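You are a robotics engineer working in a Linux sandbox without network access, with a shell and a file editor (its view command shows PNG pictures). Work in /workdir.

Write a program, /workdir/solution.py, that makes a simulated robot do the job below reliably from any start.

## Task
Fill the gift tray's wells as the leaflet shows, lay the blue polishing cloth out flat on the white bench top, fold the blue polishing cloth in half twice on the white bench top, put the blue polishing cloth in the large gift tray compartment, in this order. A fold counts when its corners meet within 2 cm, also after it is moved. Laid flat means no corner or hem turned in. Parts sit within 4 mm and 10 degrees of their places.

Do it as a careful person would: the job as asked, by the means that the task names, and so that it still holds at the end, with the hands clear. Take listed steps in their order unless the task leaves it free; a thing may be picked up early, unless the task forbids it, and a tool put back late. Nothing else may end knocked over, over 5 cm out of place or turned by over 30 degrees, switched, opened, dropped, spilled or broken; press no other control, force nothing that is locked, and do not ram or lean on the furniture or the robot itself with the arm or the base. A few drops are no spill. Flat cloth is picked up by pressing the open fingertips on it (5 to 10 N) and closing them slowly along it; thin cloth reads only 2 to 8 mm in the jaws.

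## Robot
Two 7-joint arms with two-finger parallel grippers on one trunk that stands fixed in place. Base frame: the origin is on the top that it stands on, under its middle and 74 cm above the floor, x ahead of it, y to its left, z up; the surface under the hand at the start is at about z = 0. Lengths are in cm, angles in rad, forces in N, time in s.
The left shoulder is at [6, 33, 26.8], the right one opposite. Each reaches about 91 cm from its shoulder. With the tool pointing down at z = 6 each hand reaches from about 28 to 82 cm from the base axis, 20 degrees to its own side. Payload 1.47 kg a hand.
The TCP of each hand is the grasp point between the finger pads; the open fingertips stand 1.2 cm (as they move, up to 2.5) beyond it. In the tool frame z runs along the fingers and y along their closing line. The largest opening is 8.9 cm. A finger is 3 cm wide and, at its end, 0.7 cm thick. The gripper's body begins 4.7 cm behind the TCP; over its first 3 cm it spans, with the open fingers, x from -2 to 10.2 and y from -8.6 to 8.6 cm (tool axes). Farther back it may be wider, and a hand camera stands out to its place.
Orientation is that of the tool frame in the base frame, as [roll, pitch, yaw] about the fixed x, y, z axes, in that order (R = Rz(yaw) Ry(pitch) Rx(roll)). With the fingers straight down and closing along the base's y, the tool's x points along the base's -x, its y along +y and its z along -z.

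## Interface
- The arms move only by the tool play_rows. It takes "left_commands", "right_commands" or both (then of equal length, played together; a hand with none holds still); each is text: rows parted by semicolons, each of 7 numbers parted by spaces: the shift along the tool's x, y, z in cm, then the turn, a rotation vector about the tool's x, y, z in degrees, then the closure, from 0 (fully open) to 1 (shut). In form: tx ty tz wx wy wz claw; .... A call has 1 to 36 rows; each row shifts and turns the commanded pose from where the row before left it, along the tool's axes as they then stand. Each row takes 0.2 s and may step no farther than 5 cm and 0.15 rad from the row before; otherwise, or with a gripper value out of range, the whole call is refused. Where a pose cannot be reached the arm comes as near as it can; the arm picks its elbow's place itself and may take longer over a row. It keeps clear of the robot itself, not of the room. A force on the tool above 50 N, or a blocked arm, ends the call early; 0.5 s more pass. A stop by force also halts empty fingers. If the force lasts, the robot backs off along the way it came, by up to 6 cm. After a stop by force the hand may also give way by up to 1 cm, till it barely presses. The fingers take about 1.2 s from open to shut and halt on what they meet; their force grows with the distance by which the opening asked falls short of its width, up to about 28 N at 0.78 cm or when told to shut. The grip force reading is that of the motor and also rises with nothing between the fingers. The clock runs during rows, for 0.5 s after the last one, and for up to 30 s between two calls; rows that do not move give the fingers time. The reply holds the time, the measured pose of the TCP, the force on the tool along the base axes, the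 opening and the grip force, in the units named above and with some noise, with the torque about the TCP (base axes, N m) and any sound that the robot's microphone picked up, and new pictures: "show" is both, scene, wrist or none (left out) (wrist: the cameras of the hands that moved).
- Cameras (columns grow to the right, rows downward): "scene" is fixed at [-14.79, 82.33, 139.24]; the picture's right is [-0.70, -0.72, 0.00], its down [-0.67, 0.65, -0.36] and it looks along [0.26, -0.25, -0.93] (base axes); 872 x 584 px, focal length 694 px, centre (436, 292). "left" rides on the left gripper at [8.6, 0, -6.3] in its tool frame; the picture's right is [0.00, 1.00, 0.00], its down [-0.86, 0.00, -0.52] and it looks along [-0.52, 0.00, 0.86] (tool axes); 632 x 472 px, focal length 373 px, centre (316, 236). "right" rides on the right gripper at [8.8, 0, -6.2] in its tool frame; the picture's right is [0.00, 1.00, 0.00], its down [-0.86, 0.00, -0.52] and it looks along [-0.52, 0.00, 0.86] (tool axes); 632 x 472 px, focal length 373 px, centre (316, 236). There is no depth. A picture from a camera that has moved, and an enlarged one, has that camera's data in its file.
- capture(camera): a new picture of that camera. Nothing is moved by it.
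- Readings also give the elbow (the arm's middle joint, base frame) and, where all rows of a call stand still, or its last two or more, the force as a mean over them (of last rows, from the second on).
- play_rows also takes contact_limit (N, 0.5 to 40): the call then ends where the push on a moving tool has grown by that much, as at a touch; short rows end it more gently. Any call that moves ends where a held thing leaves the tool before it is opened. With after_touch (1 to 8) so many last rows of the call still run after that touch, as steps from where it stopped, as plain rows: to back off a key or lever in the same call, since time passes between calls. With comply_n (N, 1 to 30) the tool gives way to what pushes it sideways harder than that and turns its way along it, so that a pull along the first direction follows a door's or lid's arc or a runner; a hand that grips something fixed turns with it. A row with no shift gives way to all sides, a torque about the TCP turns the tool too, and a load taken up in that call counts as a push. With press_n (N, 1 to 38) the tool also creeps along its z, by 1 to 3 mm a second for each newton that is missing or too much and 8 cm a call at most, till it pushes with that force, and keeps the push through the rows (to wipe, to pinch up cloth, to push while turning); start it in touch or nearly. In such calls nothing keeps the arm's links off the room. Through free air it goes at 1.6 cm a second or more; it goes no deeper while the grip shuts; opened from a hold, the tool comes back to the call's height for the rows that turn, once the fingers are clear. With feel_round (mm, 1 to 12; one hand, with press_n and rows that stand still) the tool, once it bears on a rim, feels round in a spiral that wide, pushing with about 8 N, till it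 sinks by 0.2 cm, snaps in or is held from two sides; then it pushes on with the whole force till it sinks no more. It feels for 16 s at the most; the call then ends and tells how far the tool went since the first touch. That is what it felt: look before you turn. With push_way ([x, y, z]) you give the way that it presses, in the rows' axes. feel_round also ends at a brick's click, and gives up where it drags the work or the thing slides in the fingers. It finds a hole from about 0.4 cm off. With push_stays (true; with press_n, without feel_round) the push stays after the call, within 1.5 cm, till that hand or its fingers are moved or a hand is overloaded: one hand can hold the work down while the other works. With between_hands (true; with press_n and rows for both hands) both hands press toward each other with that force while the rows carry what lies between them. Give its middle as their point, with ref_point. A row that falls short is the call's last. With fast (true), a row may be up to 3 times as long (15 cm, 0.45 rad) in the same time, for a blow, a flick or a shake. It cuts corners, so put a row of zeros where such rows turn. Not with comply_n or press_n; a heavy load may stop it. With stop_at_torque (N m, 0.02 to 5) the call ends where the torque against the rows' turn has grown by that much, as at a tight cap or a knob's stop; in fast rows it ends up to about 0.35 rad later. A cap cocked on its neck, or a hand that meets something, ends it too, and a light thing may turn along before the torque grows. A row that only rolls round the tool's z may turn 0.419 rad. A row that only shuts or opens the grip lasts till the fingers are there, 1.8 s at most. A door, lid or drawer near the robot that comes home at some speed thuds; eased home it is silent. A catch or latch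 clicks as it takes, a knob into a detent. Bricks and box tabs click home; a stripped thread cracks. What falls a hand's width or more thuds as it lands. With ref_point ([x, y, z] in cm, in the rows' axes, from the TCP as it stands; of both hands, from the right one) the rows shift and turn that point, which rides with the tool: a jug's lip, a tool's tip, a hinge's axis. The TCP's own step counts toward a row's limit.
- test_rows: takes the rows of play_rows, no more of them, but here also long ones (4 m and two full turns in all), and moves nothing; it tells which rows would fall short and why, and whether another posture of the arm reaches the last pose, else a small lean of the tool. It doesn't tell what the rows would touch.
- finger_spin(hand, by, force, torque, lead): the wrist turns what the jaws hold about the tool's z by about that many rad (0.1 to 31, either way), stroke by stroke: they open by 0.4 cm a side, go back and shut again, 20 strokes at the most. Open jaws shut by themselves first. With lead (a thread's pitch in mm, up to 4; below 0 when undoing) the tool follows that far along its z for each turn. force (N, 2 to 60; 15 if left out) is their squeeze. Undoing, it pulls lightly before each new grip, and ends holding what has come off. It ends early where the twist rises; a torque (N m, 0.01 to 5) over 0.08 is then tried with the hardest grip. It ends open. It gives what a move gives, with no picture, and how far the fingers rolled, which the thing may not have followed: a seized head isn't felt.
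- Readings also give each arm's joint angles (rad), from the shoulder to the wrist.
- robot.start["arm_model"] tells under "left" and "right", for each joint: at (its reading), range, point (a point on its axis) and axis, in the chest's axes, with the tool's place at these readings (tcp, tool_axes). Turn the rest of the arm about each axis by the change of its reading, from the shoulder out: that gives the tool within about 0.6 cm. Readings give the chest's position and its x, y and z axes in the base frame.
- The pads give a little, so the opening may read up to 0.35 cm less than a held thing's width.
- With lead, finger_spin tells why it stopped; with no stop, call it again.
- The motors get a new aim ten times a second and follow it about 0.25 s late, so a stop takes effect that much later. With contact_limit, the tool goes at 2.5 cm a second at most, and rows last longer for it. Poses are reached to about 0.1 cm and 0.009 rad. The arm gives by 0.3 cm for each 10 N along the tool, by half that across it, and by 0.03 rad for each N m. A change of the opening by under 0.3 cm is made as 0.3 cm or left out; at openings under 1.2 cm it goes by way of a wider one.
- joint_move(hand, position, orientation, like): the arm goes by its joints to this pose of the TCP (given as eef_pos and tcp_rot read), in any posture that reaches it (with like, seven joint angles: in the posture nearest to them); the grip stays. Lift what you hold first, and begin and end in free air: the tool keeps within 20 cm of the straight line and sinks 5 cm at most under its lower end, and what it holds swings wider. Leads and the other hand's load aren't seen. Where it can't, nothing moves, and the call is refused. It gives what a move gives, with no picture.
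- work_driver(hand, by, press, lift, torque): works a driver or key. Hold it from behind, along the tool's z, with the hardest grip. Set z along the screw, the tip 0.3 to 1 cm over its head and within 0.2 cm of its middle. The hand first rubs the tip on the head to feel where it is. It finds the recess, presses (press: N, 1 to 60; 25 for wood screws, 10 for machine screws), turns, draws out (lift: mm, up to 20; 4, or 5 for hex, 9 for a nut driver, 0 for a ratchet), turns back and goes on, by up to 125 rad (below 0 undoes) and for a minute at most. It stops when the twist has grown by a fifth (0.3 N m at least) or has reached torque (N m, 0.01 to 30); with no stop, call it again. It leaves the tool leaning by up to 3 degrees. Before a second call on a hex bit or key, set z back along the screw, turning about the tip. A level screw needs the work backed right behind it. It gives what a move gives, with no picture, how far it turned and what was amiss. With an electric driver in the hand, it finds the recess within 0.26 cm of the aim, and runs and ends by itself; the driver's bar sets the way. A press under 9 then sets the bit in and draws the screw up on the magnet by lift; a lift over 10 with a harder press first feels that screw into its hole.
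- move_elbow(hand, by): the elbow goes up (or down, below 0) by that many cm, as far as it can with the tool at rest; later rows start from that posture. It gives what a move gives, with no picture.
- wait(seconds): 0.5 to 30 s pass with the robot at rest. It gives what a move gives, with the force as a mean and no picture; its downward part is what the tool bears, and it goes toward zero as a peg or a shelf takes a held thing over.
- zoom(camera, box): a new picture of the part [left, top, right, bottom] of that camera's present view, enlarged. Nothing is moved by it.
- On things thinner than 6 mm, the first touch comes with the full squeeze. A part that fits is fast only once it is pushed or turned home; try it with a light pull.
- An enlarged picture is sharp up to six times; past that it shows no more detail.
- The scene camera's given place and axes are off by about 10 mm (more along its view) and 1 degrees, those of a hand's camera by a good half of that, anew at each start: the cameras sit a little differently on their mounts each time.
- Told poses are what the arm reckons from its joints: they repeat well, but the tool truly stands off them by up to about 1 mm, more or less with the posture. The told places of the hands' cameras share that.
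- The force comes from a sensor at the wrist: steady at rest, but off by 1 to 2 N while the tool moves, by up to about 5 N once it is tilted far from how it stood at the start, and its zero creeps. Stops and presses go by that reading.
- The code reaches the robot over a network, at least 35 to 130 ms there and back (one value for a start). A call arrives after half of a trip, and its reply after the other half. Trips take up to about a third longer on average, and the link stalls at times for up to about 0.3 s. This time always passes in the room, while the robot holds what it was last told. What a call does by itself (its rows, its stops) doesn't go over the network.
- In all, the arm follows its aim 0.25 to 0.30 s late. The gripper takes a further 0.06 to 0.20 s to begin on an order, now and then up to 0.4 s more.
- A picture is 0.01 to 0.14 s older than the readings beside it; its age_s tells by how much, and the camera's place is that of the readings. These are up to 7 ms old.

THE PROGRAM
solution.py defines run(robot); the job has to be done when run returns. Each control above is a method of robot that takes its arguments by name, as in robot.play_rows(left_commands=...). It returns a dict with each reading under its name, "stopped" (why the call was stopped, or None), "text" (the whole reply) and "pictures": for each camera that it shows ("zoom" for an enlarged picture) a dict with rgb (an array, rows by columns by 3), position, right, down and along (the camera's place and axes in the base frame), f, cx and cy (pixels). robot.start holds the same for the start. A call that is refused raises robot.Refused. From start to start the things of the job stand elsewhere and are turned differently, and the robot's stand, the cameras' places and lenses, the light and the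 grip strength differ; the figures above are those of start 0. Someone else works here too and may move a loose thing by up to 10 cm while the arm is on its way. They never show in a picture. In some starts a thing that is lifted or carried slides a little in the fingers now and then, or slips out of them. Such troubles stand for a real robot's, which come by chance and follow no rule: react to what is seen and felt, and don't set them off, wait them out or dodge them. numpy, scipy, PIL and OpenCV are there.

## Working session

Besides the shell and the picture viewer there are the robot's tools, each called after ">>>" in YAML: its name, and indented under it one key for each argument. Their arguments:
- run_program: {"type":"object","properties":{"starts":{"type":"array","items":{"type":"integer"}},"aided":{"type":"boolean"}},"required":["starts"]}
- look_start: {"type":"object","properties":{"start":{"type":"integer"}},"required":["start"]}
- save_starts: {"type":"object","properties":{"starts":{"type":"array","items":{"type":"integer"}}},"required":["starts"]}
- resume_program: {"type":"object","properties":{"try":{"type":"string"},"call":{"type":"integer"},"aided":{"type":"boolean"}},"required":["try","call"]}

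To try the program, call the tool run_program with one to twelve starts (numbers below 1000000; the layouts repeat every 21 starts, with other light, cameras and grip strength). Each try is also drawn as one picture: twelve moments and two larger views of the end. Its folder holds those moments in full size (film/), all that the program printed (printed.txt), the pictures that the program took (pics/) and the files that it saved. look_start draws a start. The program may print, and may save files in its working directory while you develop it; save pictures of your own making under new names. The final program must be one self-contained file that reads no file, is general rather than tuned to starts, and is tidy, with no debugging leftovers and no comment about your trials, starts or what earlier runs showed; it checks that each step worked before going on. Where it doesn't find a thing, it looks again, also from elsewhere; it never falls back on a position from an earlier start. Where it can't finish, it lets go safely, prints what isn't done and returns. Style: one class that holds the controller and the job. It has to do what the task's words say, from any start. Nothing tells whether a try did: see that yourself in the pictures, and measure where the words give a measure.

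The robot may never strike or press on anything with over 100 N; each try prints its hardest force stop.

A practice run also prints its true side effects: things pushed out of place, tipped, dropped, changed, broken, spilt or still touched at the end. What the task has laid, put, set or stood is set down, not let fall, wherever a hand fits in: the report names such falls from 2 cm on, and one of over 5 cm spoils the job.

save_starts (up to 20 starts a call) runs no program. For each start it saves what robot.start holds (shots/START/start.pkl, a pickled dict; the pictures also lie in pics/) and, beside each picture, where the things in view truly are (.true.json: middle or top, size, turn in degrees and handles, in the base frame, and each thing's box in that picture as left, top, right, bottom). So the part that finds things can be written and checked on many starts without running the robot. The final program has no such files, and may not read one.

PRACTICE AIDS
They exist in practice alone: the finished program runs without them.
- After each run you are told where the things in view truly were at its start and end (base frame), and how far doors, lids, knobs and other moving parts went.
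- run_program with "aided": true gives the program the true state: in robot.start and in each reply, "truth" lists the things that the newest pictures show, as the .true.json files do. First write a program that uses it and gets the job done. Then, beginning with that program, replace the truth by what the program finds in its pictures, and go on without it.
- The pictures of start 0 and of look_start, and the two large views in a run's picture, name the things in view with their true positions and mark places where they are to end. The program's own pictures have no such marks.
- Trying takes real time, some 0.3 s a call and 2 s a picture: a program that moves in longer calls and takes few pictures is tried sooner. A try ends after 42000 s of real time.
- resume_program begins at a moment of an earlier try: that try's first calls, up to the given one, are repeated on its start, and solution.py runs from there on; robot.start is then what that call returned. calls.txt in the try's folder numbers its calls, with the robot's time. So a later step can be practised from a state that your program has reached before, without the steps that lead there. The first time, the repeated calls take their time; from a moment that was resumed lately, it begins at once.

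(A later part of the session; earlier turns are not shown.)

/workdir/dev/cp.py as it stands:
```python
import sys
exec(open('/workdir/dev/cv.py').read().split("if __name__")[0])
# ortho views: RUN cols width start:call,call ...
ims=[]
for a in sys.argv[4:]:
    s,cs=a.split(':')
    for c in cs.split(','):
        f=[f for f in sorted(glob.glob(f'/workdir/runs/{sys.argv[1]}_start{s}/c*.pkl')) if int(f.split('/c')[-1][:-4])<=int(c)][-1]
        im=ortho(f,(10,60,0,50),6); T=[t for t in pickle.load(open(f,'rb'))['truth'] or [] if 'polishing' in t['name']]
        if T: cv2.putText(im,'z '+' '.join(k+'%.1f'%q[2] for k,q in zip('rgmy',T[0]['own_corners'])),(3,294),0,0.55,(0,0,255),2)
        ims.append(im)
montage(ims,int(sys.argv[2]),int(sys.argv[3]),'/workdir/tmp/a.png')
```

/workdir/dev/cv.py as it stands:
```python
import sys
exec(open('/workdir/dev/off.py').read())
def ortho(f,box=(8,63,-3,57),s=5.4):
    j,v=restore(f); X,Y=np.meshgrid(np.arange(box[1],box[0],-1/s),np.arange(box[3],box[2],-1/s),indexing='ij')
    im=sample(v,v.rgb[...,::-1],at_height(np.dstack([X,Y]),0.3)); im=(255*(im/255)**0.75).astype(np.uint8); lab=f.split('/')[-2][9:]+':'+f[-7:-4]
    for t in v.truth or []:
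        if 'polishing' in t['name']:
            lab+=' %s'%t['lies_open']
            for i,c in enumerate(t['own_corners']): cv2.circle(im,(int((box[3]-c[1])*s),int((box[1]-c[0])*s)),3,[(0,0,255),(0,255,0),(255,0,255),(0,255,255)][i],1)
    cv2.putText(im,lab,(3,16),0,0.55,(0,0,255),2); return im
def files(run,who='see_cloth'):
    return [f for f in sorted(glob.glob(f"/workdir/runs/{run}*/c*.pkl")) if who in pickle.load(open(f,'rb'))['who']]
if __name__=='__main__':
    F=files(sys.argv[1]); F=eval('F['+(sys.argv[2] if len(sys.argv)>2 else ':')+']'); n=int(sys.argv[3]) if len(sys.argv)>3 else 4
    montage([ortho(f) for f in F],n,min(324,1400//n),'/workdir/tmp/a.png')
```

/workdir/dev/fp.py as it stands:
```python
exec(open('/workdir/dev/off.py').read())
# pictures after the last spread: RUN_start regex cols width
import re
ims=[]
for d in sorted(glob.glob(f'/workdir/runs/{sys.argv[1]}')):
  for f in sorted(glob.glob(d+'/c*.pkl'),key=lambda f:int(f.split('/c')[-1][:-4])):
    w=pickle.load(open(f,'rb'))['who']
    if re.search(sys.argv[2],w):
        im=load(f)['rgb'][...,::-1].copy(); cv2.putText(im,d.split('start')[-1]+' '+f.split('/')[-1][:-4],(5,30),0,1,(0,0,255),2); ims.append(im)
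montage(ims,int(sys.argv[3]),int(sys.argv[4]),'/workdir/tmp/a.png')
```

>>> run_program:
  starts: [0,1,2,3,4,5,6,7,8,9,10,11]
  aided: true

```text
start 0: the program ran to its end; ended at 403 s after 225 calls; force stops 0; side effects: none; picture: runs/104_start0/film.png
truly, at the start (base frame, cm): gift tray middle [23.1, 80.3, 1.1], turned -88.0 degrees; napkin ring middle [45.9, 43.6, 1.4], turned -110.0 degrees; thimble middle [36.8, 26.2, 1.4], turned -66.0 degrees; napkin ring middle [30.1, 62.7, 1.4], turned -126.0 degrees; pill pot middle [29.4, 32.3, 1.6], turned -116.0 degrees; polish phial middle [34.5, 46.4, 2.6], turned -54.0 degrees; brooch mount middle [10.3, 95.4, 1.3], turned -62.0 degrees; blue polishing cloth middle [19.5, 44.7, 1.6], its own corners [[13.7, 49.4, 0.1], [9.6, 43.4, 1.0], [29.2, 41.0, 0.1], [22.7, 53.4, 0.1]], 26% lying open; white bench top top [29.6, 19.2, 0.0], turned -90.0 degrees; large gift tray compartment top [16.8, 80.1, 0.4], turned -88.0 degrees; yellow t-shirt middle [19.9, -7.1, 3.2], its own corners (two of the hem, then the upper outer ends) [[12.0, -7.5, 0.1], [19.2, -6.7, 0.1], [24.8, -16.9, 0.1], [14.4, 0.6, 0.1]], the middle of its top edge [28.3, -9.3, 0.5], 20% lying open
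truly, at the end (base frame, cm): gift tray middle [23.1, 80.3, 1.1], turned -88.0 degrees; napkin ring middle [30.0, 74.2, 1.9], turned -110.0 degrees; thimble middle [29.8, 80.6, 1.9], turned -66.0 degrees; napkin ring middle [29.6, 86.9, 1.9], turned -141.0 degrees; pill pot middle [35.5, 87.2, 2.1], turned -116.0 degrees; polish phial middle [35.8, 80.8, 3.1], turned -54.0 degrees; brooch mount middle [36.0, 74.3, 1.8], turned -88.0 degrees; blue polishing cloth middle [35.9, 19.1, 0.5], its own corners [[42.1, 6.3, 0.9], [26.3, 17.4, 0.1], [24.1, 34.5, 0.1], [52.7, 29.4, 0.5]], 69% lying open; white bench top top [29.6, 19.2, 0.0], turned -90.0 degrees; large gift tray compartment top [16.9, 80.1, 0.4], turned -88.0 degrees; yellow t-shirt middle [19.9, -7.1, 3.2], its own corners (two of the hem, then the upper outer ends) [[12.0, -7.5, 0.1], [19.2, -6.7, 0.1], [24.8, -16.9, 0.1], [14.4, 0.6, 0.1]], the middle of its top edge [28.3, -9.3, 0.5], 20% lying open; leaflet middle [52.0, 72.0, 13.3], turned -88.0 degrees

start 1: the program ran to its end; ended at 437 s after 251 calls; force stops 0; side effects: none; picture: runs/104_start1/film.png
truly, at the start (base frame, cm): gift tray middle [14.2, 76.0, 1.1], turned -89.0 degrees; napkin ring middle [31.1, 48.4, 1.4], turned -72.0 degrees; thimble middle [28.2, 27.5, 1.4], turned -91.0 degrees; napkin ring middle [27.9, 58.0, 1.4], turned -84.0 degrees; pill pot middle [35.2, 41.5, 1.6], turned -100.0 degrees; polish phial middle [37.7, 49.7, 2.6], turned -80.0 degrees; brooch mount middle [17.9, 93.6, 1.3], turned -98.0 degrees; blue polishing cloth middle [19.5, 44.7, 1.6], its own corners [[13.6, 49.4, 0.1], [9.6, 43.4, 1.0], [29.2, 41.0, 0.1], [22.7, 53.4, 0.1]], 26% lying open; white bench top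 top [29.6, 19.2, 0.0], turned -90.0 degrees; large gift tray compartment top [8.0, 75.9, 0.4], turned -89.0 degrees; yellow t-shirt middle [19.9, -7.1, 3.2], its own corners (two of the hem, then the upper outer ends) [[12.0, -7.5, 0.1], [19.2, -6.7, 0.1], [24.8, -16.9, 0.1], [14.4, 0.6, 0.1]], the middle of its top edge [28.3, -9.3, 0.5], 20% lying open
truly, at the end (base frame, cm): gift tray middle [14.2, 76.1, 1.1], turned -89.0 degrees; brooch mount middle [27.1, 69.9, 1.8], turned -89.0 degrees; blue polishing cloth middle [34.8, 24.7, 0.1], its own corners [[41.2, 5.2, 0.1], [15.8, 18.4, 0.2], [28.9, 44.4, 1.4], [53.1, 30.5, 0.1]], 99% lying open; white bench top top [29.6, 19.2, 0.0], turned -90.0 degrees; yellow t-shirt middle [19.9, -7.1, 3.2], its own corners (two of the hem, then the upper outer ends) [[12.0, -7.5, 0.1], [19.2, -6.7, 0.1], [24.8, -16.9, 0.1], [14.4, 0.6, 0.1]], the middle of its top edge [28.3, -9.3, 0.5], 20% lying open; leaflet middle [52.2, 75.8, 13.3], turned -93.0 degrees

start 2: the program ran to its end; ended at 367 s after 214 calls; force stops 0; side effects: none; picture: runs/104_start2/film.png
truly, at the start (base frame, cm): gift tray middle [16.7, 78.7, 1.1], turned -90.0 degrees; napkin ring middle [36.5, 51.2, 1.4], turned -115.0 degrees; thimble middle [41.9, 33.0, 1.4], turned -81.0 degrees; napkin ring middle [31.8, 61.0, 1.4], turned -109.0 degrees; pill pot middle [33.7, 41.7, 1.6], turned -77.0 degrees; polish phial middle [24.8, 63.9, 2.6], turned -66.0 degrees; brooch mount middle [17.0, 93.6, 1.3], turned -89.0 degrees; blue polishing cloth middle [19.5, 44.7, 1.6], its own corners [[13.6, 49.4, 0.1], [9.6, 43.4, 1.0], [29.2, 41.0, 0.1], [22.7, 53.4, 0.1]], 26% lying open; white bench top top [29.6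, 19.2, 0.0], turned -90.0 degrees; large gift tray compartment top [10.5, 78.7, 0.4], turned -90.0 degrees; yellow t-shirt middle [19.9, -7.1, 3.2], its own corners (two of the hem, then the upper outer ends) [[12.0, -7.5, 0.1], [19.2, -6.7, 0.1], [24.8, -16.9, 0.1], [14.4, 0.6, 0.1]], the middle of its top edge [28.3, -9.3, 0.5], 20% lying open
truly, at the end (base frame, cm): gift tray middle [16.7, 78.7, 1.1], turned -90.0 degrees; napkin ring middle [23.3, 72.3, 1.9], turned -147.0 degrees; thimble middle [23.3, 78.6, 1.9], turned -96.0 degrees; napkin ring middle [23.3, 85.1, 1.9], turned -124.0 degrees; pill pot middle [29.4, 85.0, 2.1], turned -122.0 degrees; polish phial middle [29.5, 78.6, 3.1], turned -66.0 degrees; brooch mount middle [29.4, 72.2, 1.8], turned -90.0 degrees; blue polishing cloth middle [35.3, 22.2, 0.4], its own corners [[38.5, 3.8, 1.3], [20.1, 12.4, 0.5], [26.7, 40.2, 1.3], [50.6, 29.3, 0.1]], 77% lying open; white bench top top [29.6, 19.2, 0.0], turned -90.0 degrees; large gift tray compartment top [10.5, 78.7, 0.4], turned -90.0 degrees; yellow t-shirt middle [19.9, -7.1, 3.2], its own corners (two of the hem, then the upper outer ends) [[12.0, -7.5, 0.1], [19.2, -6.7, 0.1], [24.8, -16.9, 0.1], [14.4, 0.6, 0.1]], the middle of its top edge [28.3, -9.3, 0.5], 20% lying open; leaflet middle [51.7, 72.5, 13.3], turned -93.0 degrees

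start 3: the program ran to its end; ended at 400 s after 218 calls; force stops 0; side effects: none; picture: runs/104_start3/film.png
truly, at the start (base frame, cm): gift tray middle [24.7, 80.4, 1.1], turned -92.0 degrees; napkin ring middle [38.3, 51.7, 1.4], turned -97.0 degrees; thimble middle [38.3, 28.3, 1.4], turned -91.0 degrees; napkin ring middle [34.8, 64.2, 1.4], turned -72.0 degrees; pill pot middle [27.7, 32.5, 1.6], turned -110.0 degrees; polish phial middle [28.1, 52.6, 2.6], turned -91.0 degrees; brooch mount middle [4.1, 95.1, 1.3], turned -110.0 degrees; blue polishing cloth middle [19.5, 44.7, 1.6], its own corners [[13.6, 49.4, 0.1], [9.6, 43.4, 1.0], [29.2, 41.0, 0.1], [22.7, 53.4, 0.1]], 26% lying open; white bench top top [29.6, 19.2, 0.0], turned -90.0 degrees; large gift tray compartment top [18.5, 80.6, 0.4], turned -92.0 degrees; yellow t-shirt middle [19.9, -7.1, 3.2], its own corners (two of the hem, then the upper outer ends) [[12.0, -7.5, 0.1], [19.2, -6.7, 0.1], [24.8, -16.9, 0.1], [14.4, 0.6, 0.1]], the middle of its top edge [28.3, -9.3, 0.5], 20% lying open
truly, at the end (base frame, cm): gift tray middle [24.7, 80.4, 1.1], turned -92.0 degrees; napkin ring middle [31.1, 73.7, 1.9], turned -127.0 degrees; thimble middle [31.2, 80.1, 1.9], turned -106.0 degrees; napkin ring middle [31.5, 86.6, 1.9], turned -86.0 degrees; pill pot middle [37.7, 86.4, 2.1], turned -95.0 degrees; polish phial middle [37.3, 80.0, 3.1], turned -90.0 degrees; brooch mount middle [37.3, 73.6, 1.8], turned -92.0 degrees; blue polishing cloth middle [35.4, 25.0, 0.5], its own corners [[43.0, 7.9, 0.1], [51.9, 27.6, 0.1], [24.9, 33.6, 2.5], [18.1, 18.4, 0.4]], 72% lying open; white bench top top [29.6, 19.2, 0.0], turned -90.0 degrees; large gift tray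 compartment top [18.5, 80.6, 0.4], turned -92.0 degrees; yellow t-shirt middle [19.9, -7.1, 3.2], its own corners (two of the hem, then the upper outer ends) [[12.0, -7.5, 0.1], [19.2, -6.7, 0.1], [24.8, -16.9, 0.1], [14.4, 0.6, 0.1]], the middle of its top edge [28.3, -9.3, 0.5], 20% lying open; leaflet middle [53.0, 70.0, 13.3], turned -90.0 degrees

start 4: the program ran to its end; ended at 471 s after 268 calls; force stops 0; side effects: none; picture: runs/104_start4/film.png
truly, at the start (base frame, cm): gift tray middle [17.0, 79.8, 1.1], turned -86.0 degrees; napkin ring middle [31.5, 54.1, 1.4], turned -62.0 degrees; thimble middle [26.7, 22.9, 1.4], turned -83.0 degrees; napkin ring middle [27.5, 64.3, 1.4], turned -63.0 degrees; pill pot middle [44.6, 34.2, 1.6], turned -109.0 degrees; polish phial middle [37.8, 55.9, 2.6], turned -105.0 degrees; brooch mount middle [9.8, 95.5, 1.3], turned -82.0 degrees; blue polishing cloth middle [19.5, 44.7, 1.6], its own corners [[13.7, 49.4, 0.1], [9.6, 43.4, 1.0], [29.2, 41.0, 0.1], [22.7, 53.4, 0.1]], 26% lying open; white bench top top [29.6, 19.2, 0.0], turned -90.0 degrees; large gift tray compartment top [10.7, 79.3, 0.4], turned -86.0 degrees; yellow t-shirt middle [19.9, -7.1, 3.2], its own corners (two of the hem, then the upper outer ends) [[12.0, -7.5, 0.1], [19.2, -6.7, 0.1], [24.8, -16.9, 0.1], [14.4, 0.6, 0.1]], the middle of its top edge [28.3, -9.3, 0.5], 20% lying open
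truly, at the end (base frame, cm): gift tray middle [17.1, 79.8, 1.1], turned -86.0 degrees; blue polishing cloth middle [32.9, 26.7, 0.2], its own corners [[35.9, 8.6, 0.1], [14.1, 19.9, 0.1], [26.7, 46.3, 0.1], [52.2, 32.7, 0.2]], 94% lying open; white bench top top [29.6, 19.2, 0.0], turned -90.0 degrees; large gift tray compartment top [10.8, 79.3, 0.4], turned -86.0 degrees; yellow t-shirt middle [19.9, -7.1, 3.2], its own corners (two of the hem, then the upper outer ends) [[12.0, -7.5, 0.1], [19.2, -6.7, 0.1], [24.8, -16.9, 0.1], [14.4, 0.6, 0.1]], the middle of its top edge [28.3, -9.3, 0.5], 20% lying open; leaflet middle [52.6, 62.2, 13.3], turned -88.0 degrees

start 5: the program ran to its end; ended at 387 s after 215 calls; force stops 0; side effects: none; picture: runs/104_start5/film.png
truly, at the start (base frame, cm): gift tray middle [13.6, 73.7, 1.1], turned -96.0 degrees; napkin ring middle [33.0, 42.6, 1.4], turned -74.0 degrees; thimble middle [39.7, 36.6, 1.4], turned -113.0 degrees; napkin ring middle [36.8, 64.6, 1.4], turned -93.0 degrees; pill pot middle [42.6, 31.7, 1.6], turned -91.0 degrees; polish phial middle [36.3, 50.4, 2.6], turned -119.0 degrees; brooch mount middle [20.8, 93.0, 1.3], turned -80.0 degrees; blue polishing cloth middle [19.5, 44.7, 1.6], its own corners [[13.7, 49.4, 0.1], [9.6, 43.4, 1.0], [29.2, 41.0, 0.1], [22.7, 53.4, 0.1]], 26% lying open; white bench top top [29.6, 19.2, 0.0], turned -90.0 degrees; large gift tray compartment top [7.4, 74.4, 0.4], turned -96.0 degrees; yellow t-shirt middle [19.9, -7.1, 3.2], its own corners (two of the hem, then the upper outer ends) [[12.0, -7.5, 0.1], [19.2, -6.7, 0.1], [24.8, -16.9, 0.1], [14.4, 0.6, 0.1]], the middle of its top edge [28.3, -9.3, 0.5], 20% lying open
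truly, at the end (base frame, cm): gift tray middle [13.7, 73.7, 1.1], turned -96.0 degrees; napkin ring middle [20.9, 79.3, 1.9], turned -73.0 degrees; thimble middle [20.2, 73.0, 1.9], turned -128.0 degrees; napkin ring middle [19.5, 66.7, 1.9], turned -92.0 degrees; pill pot middle [27.0, 78.7, 2.1], turned 134.0 degrees; polish phial middle [26.3, 72.4, 3.1], turned -119.0 degrees; brooch mount middle [25.7, 65.9, 1.8], turned -96.0 degrees; blue polishing cloth middle [34.8, 28.2, 0.2], its own corners [[36.0, 8.9, 0.7], [53.7, 31.4, 1.5], [31.0, 48.7, 0.1], [17.0, 23.3, 0.1]], 94% lying open; white bench top top [29.6, 19.2, 0.0], turned -90.0 degrees; large gift tray compartment top [7.5, 74.4, 0.4], turned -96.0 degrees; yellow t-shirt middle [19.9, -7.1, 3.2], its own corners (two of the hem, then the upper outer ends) [[12.0, -7.5, 0.1], [19.2, -6.7, 0.1], [24.8, -16.9, 0.1], [14.4, 0.6, 0.1]], the middle of its top edge [28.3, -9.3, 0.5], 20% lying open; leaflet middle [50.5, 73.5, 13.3], turned -90.0 degrees

start 6: the program ran to its end; ended at 579 s after 298 calls; force stops 0; side effects: none; picture: runs/104_start6/film.png
truly, at the start (base frame, cm): gift tray middle [14.4, 67.2, 1.1], turned -78.0 degrees; napkin ring middle [37.0, 52.8, 1.4], turned -93.0 degrees; thimble middle [31.0, 26.9, 1.4], turned -69.0 degrees; napkin ring middle [36.8, 63.3, 1.4], turned -87.0 degrees; pill pot middle [43.8, 41.3, 1.6], turned -58.0 degrees; polish phial middle [31.4, 50.9, 2.6], turned -102.0 degrees; brooch mount middle [2.7, 91.4, 1.3], turned -71.0 degrees; blue polishing cloth middle [19.5, 44.7, 1.6], its own corners [[13.6, 49.4, 0.1], [9.6, 43.4, 1.0], [29.2, 41.0, 0.1], [22.7, 53.4, 0.1]], 26% lying open; white bench top top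 [29.6, 19.2, 0.0], turned -90.0 degrees; large gift tray compartment top [8.3, 65.9, 0.4], turned -78.0 degrees; yellow t-shirt middle [19.9, -7.1, 3.2], its own corners (two of the hem, then the upper outer ends) [[12.0, -7.5, 0.1], [19.2, -6.7, 0.1], [24.8, -16.9, 0.1], [14.4, 0.6, 0.1]], the middle of its top edge [28.3, -9.3, 0.5], 20% lying open; leaflet middle [51.3, 68.9, 13.3], turned -90.0 degrees
truly, at the end (base frame, cm): gift tray middle [14.5, 67.2, 1.1], turned -78.0 degrees; napkin ring middle [19.6, 74.8, 1.9], turned -93.0 degrees; thimble middle [20.9, 68.7, 1.9], turned -70.0 degrees; napkin ring middle [22.2, 62.4, 1.9], turned -100.0 degrees; pill pot middle [25.6, 76.0, 2.1], turned -118.0 degrees; polish phial middle [26.9, 70.0, 3.1], turned -102.0 degrees; brooch mount middle [28.2, 63.6, 1.8], turned -78.0 degrees; blue polishing cloth middle [34.3, 25.4, 0.5], its own corners [[30.2, 43.6, 0.1], [19.2, 18.3, 0.3], [33.4, 9.6, 1.9], [49.2, 30.4, 2.1]], 77% lying open; white bench top top [29.6, 19.2, 0.0], turned -90.0 degrees; large gift tray compartment top [8.4, 66.0, 0.4], turned -78.0 degrees; yellow t-shirt middle [19.9, -7.1, 3.2], its own corners (two of the hem, then the upper outer ends) [[12.0, -7.5, 0.1], [19.2, -6.7, 0.1], [24.8, -16.9, 0.1], [14.4, 0.6, 0.1]], the middle of its top edge [28.3, -9.3, 0.5], 20% lying open; leaflet middle [51.3, 68.9, 13.3], turned -90.0 degrees

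start 7: the program ran to its end; ended at 442 s after 250 calls; force stops 0; side effects: none; picture: runs/104_start7/film.png
truly, at the start (base frame, cm): gift tray middle [20.7, 79.8, 1.1], turned -89.0 degrees; napkin ring middle [35.0, 50.7, 1.4], turned -63.0 degrees; thimble middle [33.5, 27.1, 1.4], turned -67.0 degrees; napkin ring middle [31.0, 58.5, 1.4], turned -74.0 degrees; pill pot middle [44.1, 35.2, 1.6], turned -71.0 degrees; polish phial middle [38.5, 59.9, 2.6], turned -85.0 degrees; brooch mount middle [5.3, 96.3, 1.3], turned -58.0 degrees; blue polishing cloth middle [19.5, 44.7, 1.6], its own corners [[13.7, 49.4, 0.1], [9.6, 43.4, 1.0], [29.2, 41.0, 0.1], [22.7, 53.4, 0.1]], 26% lying open; white bench top top [29.6, 19.2, 0.0], turned -90.0 degrees; large gift tray compartment top [14.4, 79.7, 0.4], turned -89.0 degrees; yellow t-shirt middle [19.9, -7.1, 3.2], its own corners (two of the hem, then the upper outer ends) [[12.0, -7.5, 0.1], [19.2, -6.7, 0.1], [24.8, -16.9, 0.1], [14.4, 0.6, 0.1]], the middle of its top edge [28.3, -9.3, 0.5], 20% lying open
truly, at the end (base frame, cm): gift tray middle [20.7, 79.8, 1.1], turned -89.0 degrees; brooch mount middle [33.5, 73.7, 1.8], turned -89.0 degrees; blue polishing cloth middle [44.5, 20.1, 0.7], its own corners [[45.3, 6.6, 1.0], [31.9, 12.2, 0.1], [44.6, 38.2, 0.1], [41.7, 23.3, 0.2]], 46% lying open; white bench top top [29.6, 19.2, 0.0], turned -90.0 degrees; yellow t-shirt middle [19.9, -7.1, 3.2], its own corners (two of the hem, then the upper outer ends) [[12.0, -7.5, 0.1], [19.2, -6.7, 0.1], [24.8, -16.9, 0.1], [14.4, 0.6, 0.1]], the middle of its top edge [28.3, -9.3, 0.5], 20% lying open; leaflet middle [52.7, 68.6, 13.3], turned -90.0 degrees

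start 8: the program ran to its end; ended at 499 s after 269 calls; force stops 0; side effects: none; picture: runs/104_start8/film.png
truly, at the start (base frame, cm): gift tray middle [14.2, 80.4, 1.1], turned -94.0 degrees; napkin ring middle [25.6, 55.0, 1.4], turned -91.0 degrees; thimble middle [38.7, 29.5, 1.4], turned -56.0 degrees; napkin ring middle [37.0, 64.5, 1.4], turned -52.0 degrees; pill pot middle [31.5, 32.2, 1.6], turned -99.0 degrees; polish phial middle [35.2, 48.3, 2.6], turned -126.0 degrees; brooch mount middle [14.2, 96.0, 1.3], turned -99.0 degrees; blue polishing cloth middle [19.5, 44.7, 1.6], its own corners [[13.7, 49.4, 0.1], [9.6, 43.4, 1.0], [29.2, 41.0, 0.1], [22.7, 53.4, 0.1]], 26% lying open; white bench top top [29.6, 19.2, 0.0], turned -90.0 degrees; large gift tray compartment top [8.0, 80.9, 0.4], turned -94.0 degrees; yellow t-shirt middle [19.9, -7.1, 3.2], its own corners (two of the hem, then the upper outer ends) [[12.0, -7.5, 0.1], [19.2, -6.7, 0.1], [24.8, -16.9, 0.1], [14.4, 0.6, 0.1]], the middle of its top edge [28.3, -9.3, 0.5], 20% lying open
truly, at the end (base frame, cm): gift tray middle [14.2, 80.4, 1.1], turned -94.0 degrees; napkin ring middle [21.3, 86.3, 1.9], turned -120.0 degrees; thimble middle [20.7, 79.9, 1.9], turned -70.0 degrees; napkin ring middle [20.4, 73.4, 1.9], turned -67.0 degrees; pill pot middle [27.3, 85.8, 2.1], turned 23.0 degrees; polish phial middle [26.8, 79.4, 3.1], turned -126.0 degrees; brooch mount middle [26.5, 73.0, 1.8], turned -94.0 degrees; blue polishing cloth middle [33.5, 26.1, 0.2], its own corners [[40.9, 7.5, 0.5], [51.8, 32.3, 0.8], [28.0, 43.9, 0.1], [15.6, 18.8, 0.3]], 92% lying open; white bench top top [29.6, 19.2, 0.0], turned -90.0 degrees; large gift tray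 compartment top [8.0, 80.9, 0.4], turned -94.0 degrees; yellow t-shirt middle [19.9, -7.1, 3.2], its own corners (two of the hem, then the upper outer ends) [[12.0, -7.5, 0.1], [19.2, -6.7, 0.1], [24.8, -16.9, 0.1], [14.4, 0.6, 0.1]], the middle of its top edge [28.3, -9.3, 0.5], 20% lying open; leaflet middle [51.9, 72.7, 13.3], turned -87.0 degrees

start 9: the program ran to its end; ended at 412 s after 228 calls; force stops 0; side effects: none; picture: runs/104_start9/film.png
truly, at the start (base frame, cm): gift tray middle [15.0, 74.0, 1.1], turned -75.0 degrees; napkin ring middle [31.2, 50.0, 1.4], turned -95.0 degrees; thimble middle [34.2, 33.5, 1.4], turned -115.0 degrees; napkin ring middle [37.9, 64.7, 1.4], turned -90.0 degrees; pill pot middle [38.3, 43.2, 1.6], turned -102.0 degrees; polish phial middle [49.6, 45.0, 2.6], turned -76.0 degrees; brooch mount middle [24.7, 98.0, 1.3], turned -74.0 degrees; blue polishing cloth middle [19.5, 44.7, 1.6], its own corners [[13.7, 49.4, 0.1], [9.6, 43.4, 1.0], [29.2, 41.0, 0.1], [22.7, 53.4, 0.1]], 26% lying open; white bench top top [29.6, 19.2, 0.0], turned -90.0 degrees; large gift tray compartment top [9.0, 72.4, 0.4], turned -75.0 degrees; yellow t-shirt middle [19.9, -7.1, 3.2], its own corners (two of the hem, then the upper outer ends) [[12.0, -7.5, 0.1], [19.2, -6.7, 0.1], [24.8, -16.9, 0.1], [14.4, 0.6, 0.1]], the middle of its top edge [28.3, -9.3, 0.5], 20% lying open
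truly, at the end (base frame, cm): gift tray middle [15.0, 73.9, 1.1], turned -75.0 degrees; napkin ring middle [19.7, 81.8, 1.9], turned -96.0 degrees; thimble middle [21.3, 75.6, 1.9], turned -114.0 degrees; napkin ring middle [23.0, 69.5, 1.9], turned -104.0 degrees; pill pot middle [25.7, 83.4, 2.1], turned -177.0 degrees; polish phial middle [27.3, 77.3, 3.1], turned -62.0 degrees; brooch mount middle [29.0, 71.1, 1.8], turned -75.0 degrees; blue polishing cloth middle [35.6, 25.3, 0.1], its own corners [[42.7, 5.9, 0.1], [16.7, 19.1, 0.1], [28.9, 44.8, 0.1], [54.1, 31.4, 0.4]], 97% lying open; white bench top top [29.6, 19.2, 0.0], turned -90.0 degrees; large gift tray compartment top [9.0, 72.3, 0.4], turned -75.0 degrees; yellow t-shirt middle [19.9, -7.1, 3.2], its own corners (two of the hem, then the upper outer ends) [[12.0, -7.5, 0.1], [19.2, -6.7, 0.1], [24.8, -16.9, 0.1], [14.4, 0.6, 0.1]], the middle of its top edge [28.3, -9.3, 0.5], 20% lying open; leaflet middle [52.5, 71.5, 13.3], turned -87.0 degrees

start 10: the program ran to its end; ended at 426 s after 248 calls; force stops 0; side effects: none; picture: runs/104_start10/film.png
truly, at the start (base frame, cm): gift tray middle [24.9, 80.3, 1.1], turned -89.0 degrees; napkin ring middle [33.2, 41.3, 1.4], turned -97.0 degrees; thimble middle [40.9, 29.3, 1.4], turned -88.0 degrees; napkin ring middle [31.5, 56.0, 1.4], turned -83.0 degrees; pill pot middle [44.9, 37.1, 1.6], turned -89.0 degrees; polish phial middle [38.7, 61.1, 2.6], turned -83.0 degrees; brooch mount middle [12.9, 96.8, 1.3], turned -71.0 degrees; blue polishing cloth middle [19.5, 44.7, 1.6], its own corners [[13.6, 49.4, 0.1], [9.6, 43.4, 1.0], [29.2, 41.0, 0.1], [22.7, 53.4, 0.1]], 26% lying open; white bench top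 top [29.6, 19.2, 0.0], turned -90.0 degrees; large gift tray compartment top [18.6, 80.2, 0.4], turned -89.0 degrees; yellow t-shirt middle [19.9, -7.1, 3.2], its own corners (two of the hem, then the upper outer ends) [[12.0, -7.5, 0.1], [19.2, -6.7, 0.1], [24.8, -16.9, 0.1], [14.4, 0.6, 0.1]], the middle of its top edge [28.3, -9.3, 0.5], 20% lying open
truly, at the end (base frame, cm): gift tray middle [24.9, 80.3, 1.1], turned -89.0 degrees; napkin ring middle [31.6, 73.9, 1.9], turned -101.0 degrees; polish phial middle [37.7, 80.5, 3.1], turned -83.0 degrees; brooch mount middle [37.7, 74.0, 1.8], turned -90.0 degrees; blue polishing cloth middle [34.0, 23.0, 0.2], its own corners [[42.1, 8.8, 0.1], [17.5, 13.3, 0.2], [25.0, 41.3, 0.2], [44.5, 34.2, 0.2]], 81% lying open; white bench top top [29.6, 19.2, 0.0], turned -90.0 degrees; yellow t-shirt middle [19.9, -7.1, 3.2], its own corners (two of the hem, then the upper outer ends) [[12.0, -7.5, 0.1], [19.2, -6.7, 0.1], [24.8, -16.9, 0.1], [14.4, 0.6, 0.1]], the middle of its top edge [28.3, -9.3, 0.5], 20% lying open; leaflet middle [53.1, 67.6, 13.3], turned -89.0 degrees

start 11: the program ran to its end; ended at 441 s after 252 calls; force stops 0; side effects: none; picture: runs/104_start11/film.png
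truly, at the start (base frame, cm): gift tray middle [15.0, 78.2, 1.1], turned -91.0 degrees; napkin ring middle [26.8, 54.3, 1.4], turned -104.0 degrees; napkin ring middle [35.7, 69.5, 1.4], turned -110.0 degrees; pill pot middle [29.1, 33.1, 1.6], turned -98.0 degrees; polish phial middle [34.8, 62.6, 2.6], turned -94.0 degrees; brooch mount middle [25.1, 95.2, 1.3], turned -101.0 degrees; blue polishing cloth middle [19.5, 44.7, 1.6], its own corners [[13.7, 49.4, 0.1], [9.6, 43.4, 1.0], [29.2, 41.0, 0.1], [22.7, 53.4, 0.1]], 26% lying open; white bench top top [29.6, 19.2, 0.0], turned -90.0 degrees; large gift tray compartment top [8.7, 78.4, 0.4], turned -91.0 degrees; yellow t-shirt middle [19.9, -7.1, 3.2], its own corners (two of the hem, then the upper outer ends) [[12.0, -7.5, 0.1], [19.2, -6.7, 0.1], [24.8, -16.9, 0.1], [14.4, 0.6, 0.1]], the middle of its top edge [28.3, -9.3, 0.5], 20% lying open
truly, at the end (base frame, cm): gift tray middle [15.1, 78.2, 1.1], turned -91.0 degrees; blue polishing cloth middle [34.2, 26.2, 0.1], its own corners [[42.0, 7.3, 0.1], [53.0, 33.3, 0.2], [28.4, 43.2, 0.1], [14.9, 18.4, 0.4]], 98% lying open; white bench top top [29.6, 19.2, 0.0], turned -90.0 degrees; yellow t-shirt middle [19.9, -7.1, 3.2], its own corners (two of the hem, then the upper outer ends) [[12.0, -7.5, 0.1], [19.2, -6.7, 0.1], [24.8, -16.9, 0.1], [14.4, 0.6, 0.1]], the middle of its top edge [28.3, -9.3, 0.5], 20% lying open; leaflet middle [52.1, 68.8, 13.3], turned -87.0 degrees
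```

```bash
cd /workdir; for s in 0 3 6 9 1 4 7 10 2 5 8 11; do d=runs/104_start$s; echo -n "$s v$((s%3)): "; grep -E 'HEAPTIP|SPAN|RAISE|SHORT|bite False' $d/log.txt | sed -E 's/([0-9]\.[0-9][0-9])[0-9]+/\1/g' | cut -c1-70 | tr '\n' ' '; echo; done; A=""; for s in 0 3 6 9 1 4 7 10 2 5 8 11; do A="$A $s:999"; done; python3 dev/cp.py 104 4 300 $A
```

```text
0 v0: HEAPTIP [30.12 36.96] 140.05 -129.80 0.29 SPAN -226 25.59 0.13 0.29 SHORT c3 1.6 z0.5 | c0 -0.6 z0.9 | c1 6.1 z0.1 | c2 0.2 z0.1 
3 v0: HEAPTIP [30.12 37.08] 141.13 -129.00 0.21 SPAN -226 22.84 0.23 0.21 SPAN -90 20.29 0.23 0.21 SHORT c1 1.8 z0.1 | c0 -0.3 z0.1 | c3 0.0 z0.4 | c2 2.7 z2.5 
6 v0: HEAPTIP [30.24 36.84] 141.61 -128.31 0.28    = bite False  SPAN -226 22.24 0.2 0.15 SPAN -90 25.93 0.2 0.15     !! RAISE the right hand fell short of its goal lay_by_hem>hang>ste HEAPTIP [40.2  10.56] 131.14 -138.57 0.24 SPAN -226 25.43 0.24 0.15 SHORT c3 4.4 z2.1 | c2 1.3 z1.9 | c1 2.7 z0.3 | c0 -1.5 z0.1 
9 v0: HEAPTIP [30.12 36.84] 141.07 -128.77 0.24 SPAN -226 24.53 0.2 0.2 SHORT c3 0.4 z0.4 | c0 0.2 z0.1 | c1 -0.0 z0.1 | c2 0.3 z0.1 
1 v1: HEAPTIP [30.24 36.84] 141.44 -128.72 0.24 SPAN -226 25.40 0.24 0.16 SHORT c3 0.9 z0.1 | c0 0.1 z0.1 | c1 -0.1 z0.2 | c2 0.6 z1.4 
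4 v1: HEAPTIP [30.12 36.72] 139.57 -130.32 0.24    = bite False  SPAN -226 25.51 0.19 0.16 SHORT c3 0.6 z0.2 | c0 0.6 z0.1 | c1 -0.0 z0.1 | c2 0.2 z0.1 
7 v1: HEAPTIP [30.24 36.84] 141.72 -128.37 0.24     !! RAISE stopped in row 18 (right hand): the held thing left the t     !! RAISE no room for the left hand draw_out>bite>touch_down>best_w HEAPTIP [43.92 37.08] -110.84 -200.79 0.37     !! RAISE no room for the left hand take_trailing_corner>bite>touch SHORT c2 3.4 z0.1 | c0 1.7 z1.0 | c1 -0.2 z0.1 | c2 -0.1 z0.1 
10 v1: HEAPTIP [30.12 36.84] 138.91 -130.89 0.23 SPAN -226 25.79 0.16 0.21 SHORT c3 2.6 z0.2 | c0 0.7 z0.1 | c1 0.0 z0.2 | c2 0.4 z0.2 
2 v2: HEAPTIP [30.24 37.08] 145.04 -304.67 0.27 SPAN -90 25.37 0.15 0.15 SHORT c3 1.1 z0.1 | c0 -3.4 z1.3 | c1 -0.1 z0.5 | c2 1.2 z1.3 
5 v2: HEAPTIP [30.12 36.72] 139.37 -130.78 0.23 SPAN -90 24.29 0.23 0.17 SPAN -226 25.50 0.23 0.17 SHORT c1 1.4 z1.5 | c0 -0.2 z0.7 | c3 1.3 z0.1 | c2 0.1 z0.1 
8 v2: HEAPTIP [30.12 36.72] 139.69 -130.21 0.2     !! RAISE the cloth slipped out of the fingers run>run>open_out>han     !! RAISE no room for the left hand draw_out>bite>touch_down>best_w HEAPTIP [49.8  32.16] 164.18 -106.20 0.28 SPAN -90 25.43 0.15 0.15 SHORT c1 0.6 z0.8 | c0 -1.0 z0.5 | c3 0.5 z0.3 | c2 2.3 z0.1 
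11 v2: HEAPTIP [30.12 36.96] 141.48 -128.49 0.23 SPAN -90 22.43 0.2 0.17 SPAN -226 19.99 0.2 0.17 SHORT c1 -0.2 z0.2 | c0 -0.0 z0.1 | c3 -0.2 z0.4 | c2 3.1 z0.1 
```

View /workdir/tmp/a.png

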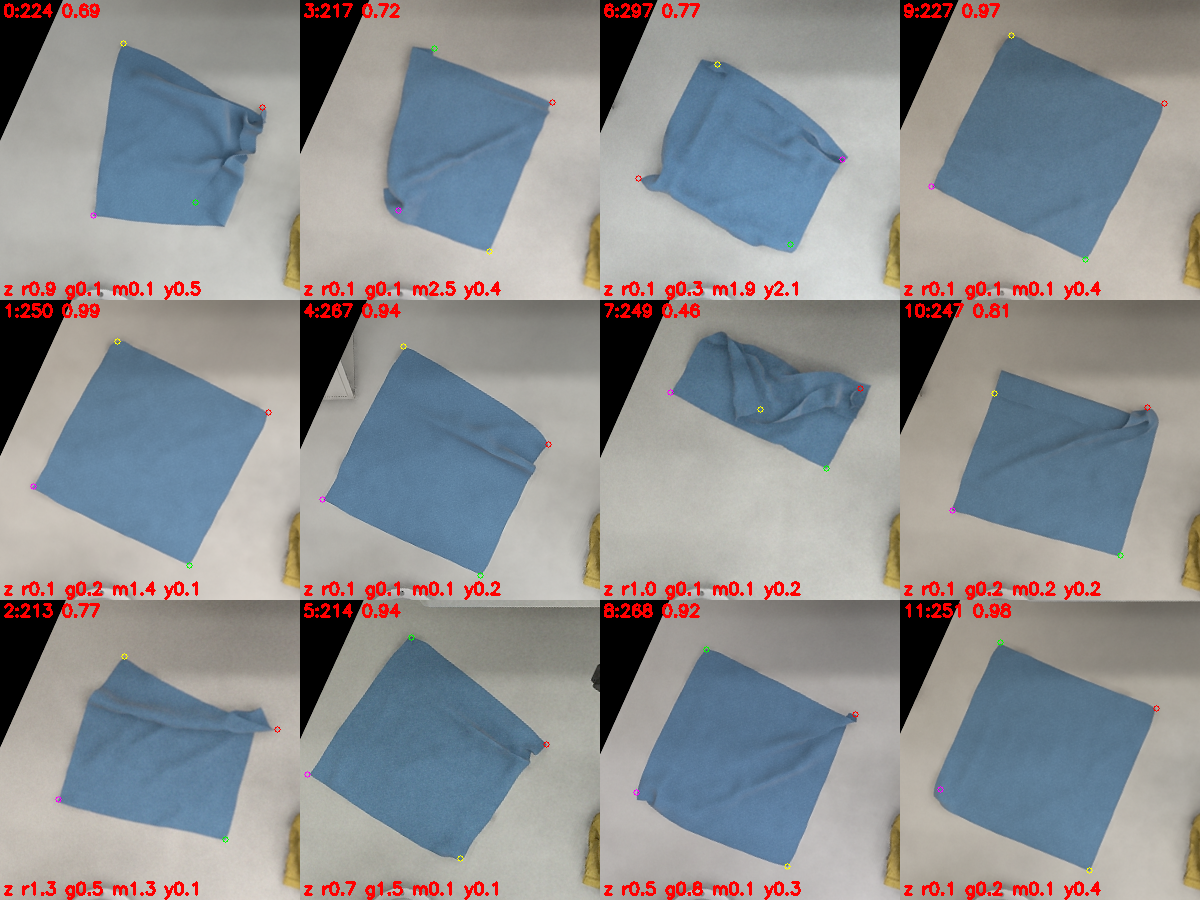

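```bash
cd /workdir && python3 dev/fp.py 100_start67 'fold_lengthwise' 4 420; sed -n '/SHORT/,$p' runs/100_start67/log.txt | grep -E 'pinch|CLOTH|FRAME|steer l|steer r' | cut -c1-180 | head -24; grep -hE 'fold_lengthwise>pinch' runs/09[4-9]*/log.txt runs/100*/log.txt | grep -oE 'w=[0-9.]+' | sort | uniq -c | tr '\n' ' '; for r in 091 096 100 101 102; do echo -n "$r: "; for d in runs/${r}_*; do sed -n '/FILLED/,/lay_by_hem>steer/p' $d/log.txt | grep -cE 'RAISE (stopped|the cloth slipped)' | tr '\n' ' '; done; echo; done
```

```text
#394 [1301s t=790] pack_cloth>fold_lengthwise>pinch l [  39.89   36.67    2.59 -112.11   -0.57   -0.39] z=2.59 F=[0.1 0.4 7. ] M=[-2.  3.  0.] w=0.44,g=7.8 q3,7=0.5,1.1
#394 [1301s t=790] pack_cloth>fold_lengthwise>pinch r [  31.27   15.48    2.62 -111.82   -0.1    -0.15] z=2.62 F=[ 0.1 -0.5  7.9] M=[-7. 15. -1.] w=0.25,g=5.4 q3,7=0.1,-0.0
#395 [1308s t=792] fold_lengthwise>steer l [  43.04   34.1    12.23 -114.13    2.5     4.66] z=12.23 F=[-0.5  0.   0.3] M=[-5. -6.  1.] w=0.21,g=28.0 q3,7=0.5,0.9
#395 [1308s t=792] fold_lengthwise>steer r [  33.52   12.53   11.96 -114.24   -2.22   -4.15] z=11.96 F=[0.8 0.2 0.2] M=[ 1. 10. -2.] w=0.21,g=4.9 q3,7=0.1,-0.1
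CLOTH [[36.9, 7.1, 0.1], [50.1, 32.6, 0.3], [38.9, 40.0, 0.2], [26.8, 13.6, 0.1]] open 0.45 top 11.3
#398 [1332s t=797] fold_lengthwise>steer l [  30.37   40.25    3.5  -113.84  -11.64   23.71] z=3.5 F=[-0.7 -1.1  2.5] M=[-4. -5.  0.] w=0.21,g=27.7 q3,7=-0.1,-0.1
#398 [1332s t=797] fold_lengthwise>steer r [  20.44   17.94    3.57 -113.91  -24.93   -7.56] z=3.57 F=[0.6 1.  0.7] M=[-2. 11.  0.] w=0.21,g=5.2 q3,7=-0.0,1.0
CLOTH [[30.1, 10.5, 1.5], [43.1, 35.7, 0.4], [40.9, 39.7, 0.7], [32.0, 11.9, 0.7]] open 0.46 top 3.2
CLOTH [[30.3, 10.4, 1.3], [43.1, 35.6, 0.4], [40.9, 39.6, 0.7], [32.1, 12.0, 0.6]] open 0.51 top 2.8
FRAME area 0.52 mid [30.77 26.64] h -115 sides [13.84 30.3  15.21 28.74] skew 2.4 stray 1.8 blunt [0.71 0.66 1.47 0.64]
#414 [1383s t=833] slide>lift_off>steer l [ 13.55  51.12   6.96 -89.73  16.49  24.57] z=6.96 F=[-0.1  0.2  0.7] M=[ 2. -4.  1.] w=5.0,g=0.0 q3,7=-0.2,0.5
CLOTH [[36.5, 52.7, 1.2], [8.6, 58.2, 0.4], [5.5, 55.2, 0.7], [34.5, 54.0, 0.6]] open 0.5 top 2.8
FRAME area 0.53 mid [20.49 48.8 ] h -10 sides [14.13 29.67 15.8  29.14] skew 1.8 stray 1.6 blunt [0.82 0.55 0.79 1.17]
#424 [1409s t=851] slide>lift_off>steer l [  0.25  50.96   6.94 -89.84  17.49  22.48] z=6.94 F=[0.  0.2 0.6] M=[ 0. -3.  2.] w=5.0,g=0.1 q3,7=-0.3,0.4
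CLOTH [[22.5, 57.3, 1.2], [-5.9, 57.4, 0.5], [-8.3, 53.8, -1.0], [20.2, 58.1, 0.6]] open 0.51 top 2.7
FRAME area 0.52 mid [ 7.72 50.41] h 1 sides [14.25 29.04 15.48 29.82] skew 0.6 stray 1.4 blunt [0.84 0.68 0.13 1.44]
#450 [1569s t=918] pack_cloth>fold_across>steer l [ 22.12  50.69   3.41 -90.    44.9    0.19] z=3.41 F=[-0.4 -0.1  0.7] M=[  1. -13.   0.] w=0.25,g=7.3 q3,7=0.3,1.4
CLOTH [[22.4, 57.9, 0.3], [21.2, 57.4, 0.4], [23.5, 53.6, 2.7], [20.1, 58.3, 0.2]] open 0.26 top 4.0
CLOTH [[22.3, 58.0, 0.1], [21.1, 58.2, 0.2], [24.0, 55.1, 0.1], [20.1, 58.4, 0.1]] open 0.27 top 2.4
CLOTH [[22.4, 57.9, 0.1], [21.1, 58.4, 0.2], [24.0, 55.1, 0.1], [20.1, 58.4, 0.1]] open 0.27 top 2.4
FRAME area 0.28 mid [15.97 50.28] h 1 sides [15.98 15.   14.85 15.71] skew 0.3 stray 1.5 blunt [1.53 0.53 0.06 0.59]
#478 [1636s t=970] slide>lift_off>steer l [  0.27  50.91   6.96 -89.83  17.22  22.41] z=6.96 F=[-0.1  0.4  0.6] M=[-3. -4.  3.] w=5.0,g=0.0 q3,7=-0.4,0.4
CLOTH [[6.9, 57.8, 0.1], [5.6, 58.3, 0.1], [8.4, 55.0, 0.1], [4.6, 58.2, 0.1]] open 0.27 top 2.4
FRAME area 0.28 mid [ 0.38 50.25] h -0 sides [15.84 15.02 14.65 15.63] skew 0.5 stray 1.4 blunt [1.38 0.4  0.11 0.55]
      2 w=0.18       5 w=0.19       6 w=0.2       3 w=0.21       5 w=0.23       4 w=0.24       1 w=0.25       1 w=0.26       2 w=0.27       1 w=0.28       2 w=0.29       4 w=0.32       1 w=0.36       1 w=0.44 091: 0 0 1 0 0 0 0 0 1 0 0 1 
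096: 0 0 0 0 0 0 0 0 0 0 2 0 
100: 0 0 0 0 0 0 0 1 0 0 0 2 
101: 0 0 0 0 0 1 0 0 0 0 0 0 
102: 0 0 0 0 0 0 0 0 0 0 0 0 
```

View /workdir/tmp/a.png

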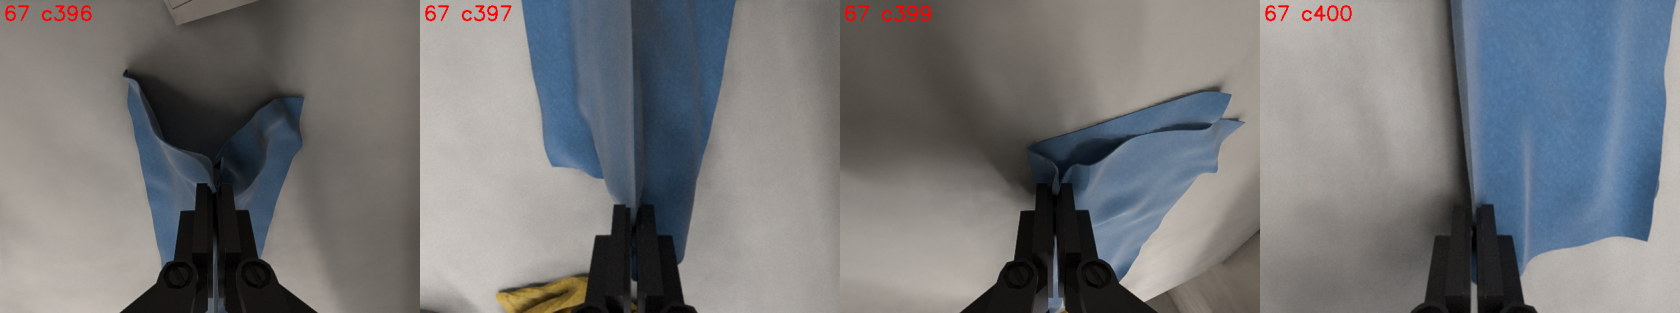

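```bash
cd /workdir && cat > dev/fq.py <<'EOF'
import glob,re,sys,json,numpy as np
rows=[]
for pat in sys.argv[1:]:
  for f in sorted(glob.glob(f'/workdir/runs/{pat}/log.txt')):
    L=open(f).read().split('\n'); who=''; rec=None
    for l in L:
        if l.startswith('#'): who=l
        if 'fold_lengthwise>pinch l' in l: rec={'n':f.split('/')[-2].replace('start',''),'st':1,'w':re.search(r'w=([\d.]+)',l).group(1)}; rows.append(rec)
        if rec is None: continue
        if 'fold_across' in who: rec['st']=2
        if 'lay_in_tray' in who: rec['st']=3
        if l.startswith('CLOTH'): C=np.array(json.loads(l[6:].split(' open')[0])); cap=who.split()[0]; sf='see_folded' in who
        if l.startswith('FRAME') and sf and (rec['st']==1 or rec['st'] not in rec):
            D=np.linalg.norm(C[:,None]-C,axis=2)
            G=D.max() if rec['st']>1 else np.sort(D,1)[:,1].max()
            rec[rec['st']]=(G,cap,' '.join('%.1f'%float(x) for x in re.search(r'sides \[(.*?)\]',l).group(1).split()),re.search(r'skew (\S+) stray (\S+)',l).groups())
for r in sorted([r for r in rows if 2 in r],key=lambda r:r[2][0]):
    print(r['n'],r['w'],*['| G%.1f %s %s k%s s%s'%(*r[k][:3],*r[k][3]) for k in (1,2,3) if k in r])
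EOF
python3 dev/fq.py '09[4-9]_*' '100_*'
```

```text
096_56 0.23 | G2.4 #790 15.0 26.8 14.4 30.0 k2.1 s1.7 | G0.9 #811 14.3 14.4 15.0 14.2 k0.5 s0.4 | G1.1 #861 14.6 15.1 14.8 14.9 k0.4 s0.6
100_74 0.29 | G1.2 #549 14.8 28.4 14.5 28.6 k0.4 s0.7 | G1.0 #570 14.5 14.9 14.6 14.7 k0.5 s0.6 | G1.5 #620 15.1 15.3 14.9 15.1 k0.4 s0.4
095_29 0.23 | G2.1 #225 13.9 29.1 14.6 29.1 k0.1 s0.6 | G1.0 #246 14.5 14.9 14.9 14.7 k0.4 s0.7 | G2.4 #296 15.3 15.5 15.0 14.8 k0.6 s0.3
100_71 0.2 | G2.2 #392 14.1 29.0 14.8 28.8 k0.6 s0.8 | G1.3 #413 14.8 15.2 14.2 13.9 k0.7 s0.9 | G1.8 #462 15.1 15.6 12.3 14.7 k0.5 s0.8
096_51 0.21 | G3.1 #474 14.3 28.9 14.6 29.5 k0.6 s0.9 | G1.4 #494 14.6 14.9 14.6 14.8 k0.2 s0.6 | G1.8 #544 14.6 15.3 14.0 15.0 k0.0 s0.6
100_70 0.32 | G1.9 #920 15.0 28.1 14.2 29.9 k0.1 s1.4 | G1.5 #941 14.5 14.5 15.0 14.7 k0.8 s0.8 | G1.9 #990 15.3 15.2 14.6 15.3 k0.1 s0.9
100_68 0.23 | G2.3 #416 14.3 28.6 14.6 29.3 k1.3 s0.6 | G1.6 #437 15.1 14.9 14.5 14.5 k0.2 s0.7 | G1.5 #487 15.1 15.2 14.4 15.2 k0.5 s0.7
096_59 0.19 | G1.5 #640 15.0 29.0 14.7 30.0 k0.4 s0.9 | G1.6 #661 14.3 14.6 14.8 14.9 k0.1 s0.6 | G1.3 #711 14.4 15.1 14.8 15.1 k0.2 s0.3
100_64 0.19 | G1.8 #402 14.5 28.0 14.6 29.2 k1.2 s1.0 | G1.7 #423 14.1 14.9 14.9 14.6 k0.0 s0.5 | G1.8 #473 14.8 15.0 14.8 15.5 k0.1 s0.6
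100_63 0.24 | G1.6 #411 14.8 27.7 14.9 30.7 k0.3 s1.2 | G1.7 #432 14.9 14.6 14.6 14.3 k0.3 s0.6 | G2.4 #487 16.1 15.3 14.4 15.4 k1.9 s1.7
100_69 0.24 | G1.7 #400 15.2 28.5 14.0 30.0 k0.0 s1.3 | G1.8 #421 14.7 14.7 14.5 15.0 k0.1 s1.0 | G1.4 #476 14.8 15.3 14.4 15.6 k0.7 s0.9
100_66 0.2 | G2.0 #677 15.0 28.2 14.4 30.2 k0.6 s1.2 | G1.9 #697 14.7 14.3 14.9 14.7 k0.7 s0.7 | G1.6 #747 15.2 15.0 14.6 15.5 k0.1 s0.8
100_73 0.18 | G1.6 #1105 14.9 29.0 14.7 29.4 k0.4 s1.3 | G2.0 #1126 14.7 15.2 14.7 14.4 k1.1 s0.7 | G2.2 #1175 15.2 15.1 14.8 15.4 k0.4 s0.6
096_61 0.21 | G2.5 #697 14.2 29.0 15.1 29.2 k0.1 s1.3 | G2.9 #718 14.9 14.8 14.6 15.0 k0.6 s0.9 | G23.8 #767 25.9 14.0 16.0 15.8 k6.3 s1.9
100_65 0.24 | G2.6 #1368 14.3 29.2 15.3 28.9 k0.3 s0.7 | G2.9 #1389 15.1 14.9 14.8 14.6 k0.7 s0.9 | G2.9 #1451 14.7 14.9 14.8 15.6 k0.9 s0.9
100_67 0.44 | G4.6 #428 14.2 29.0 15.5 29.8 k0.6 s1.4 | G5.1 #463 16.0 15.0 14.8 15.7 k0.3 s1.5 | G4.9 #513 15.6 16.1 14.9 16.5 k0.6 s1.0
100_72 0.27 | G5.9 #1631 14.3 28.6 14.3 29.7 k1.1 s1.2 | G6.2 #1652 14.1 14.1 14.5 15.0 k1.0 s0.6 | G3.9 #1701 14.5 15.1 14.8 15.6 k1.7 s0.8
```

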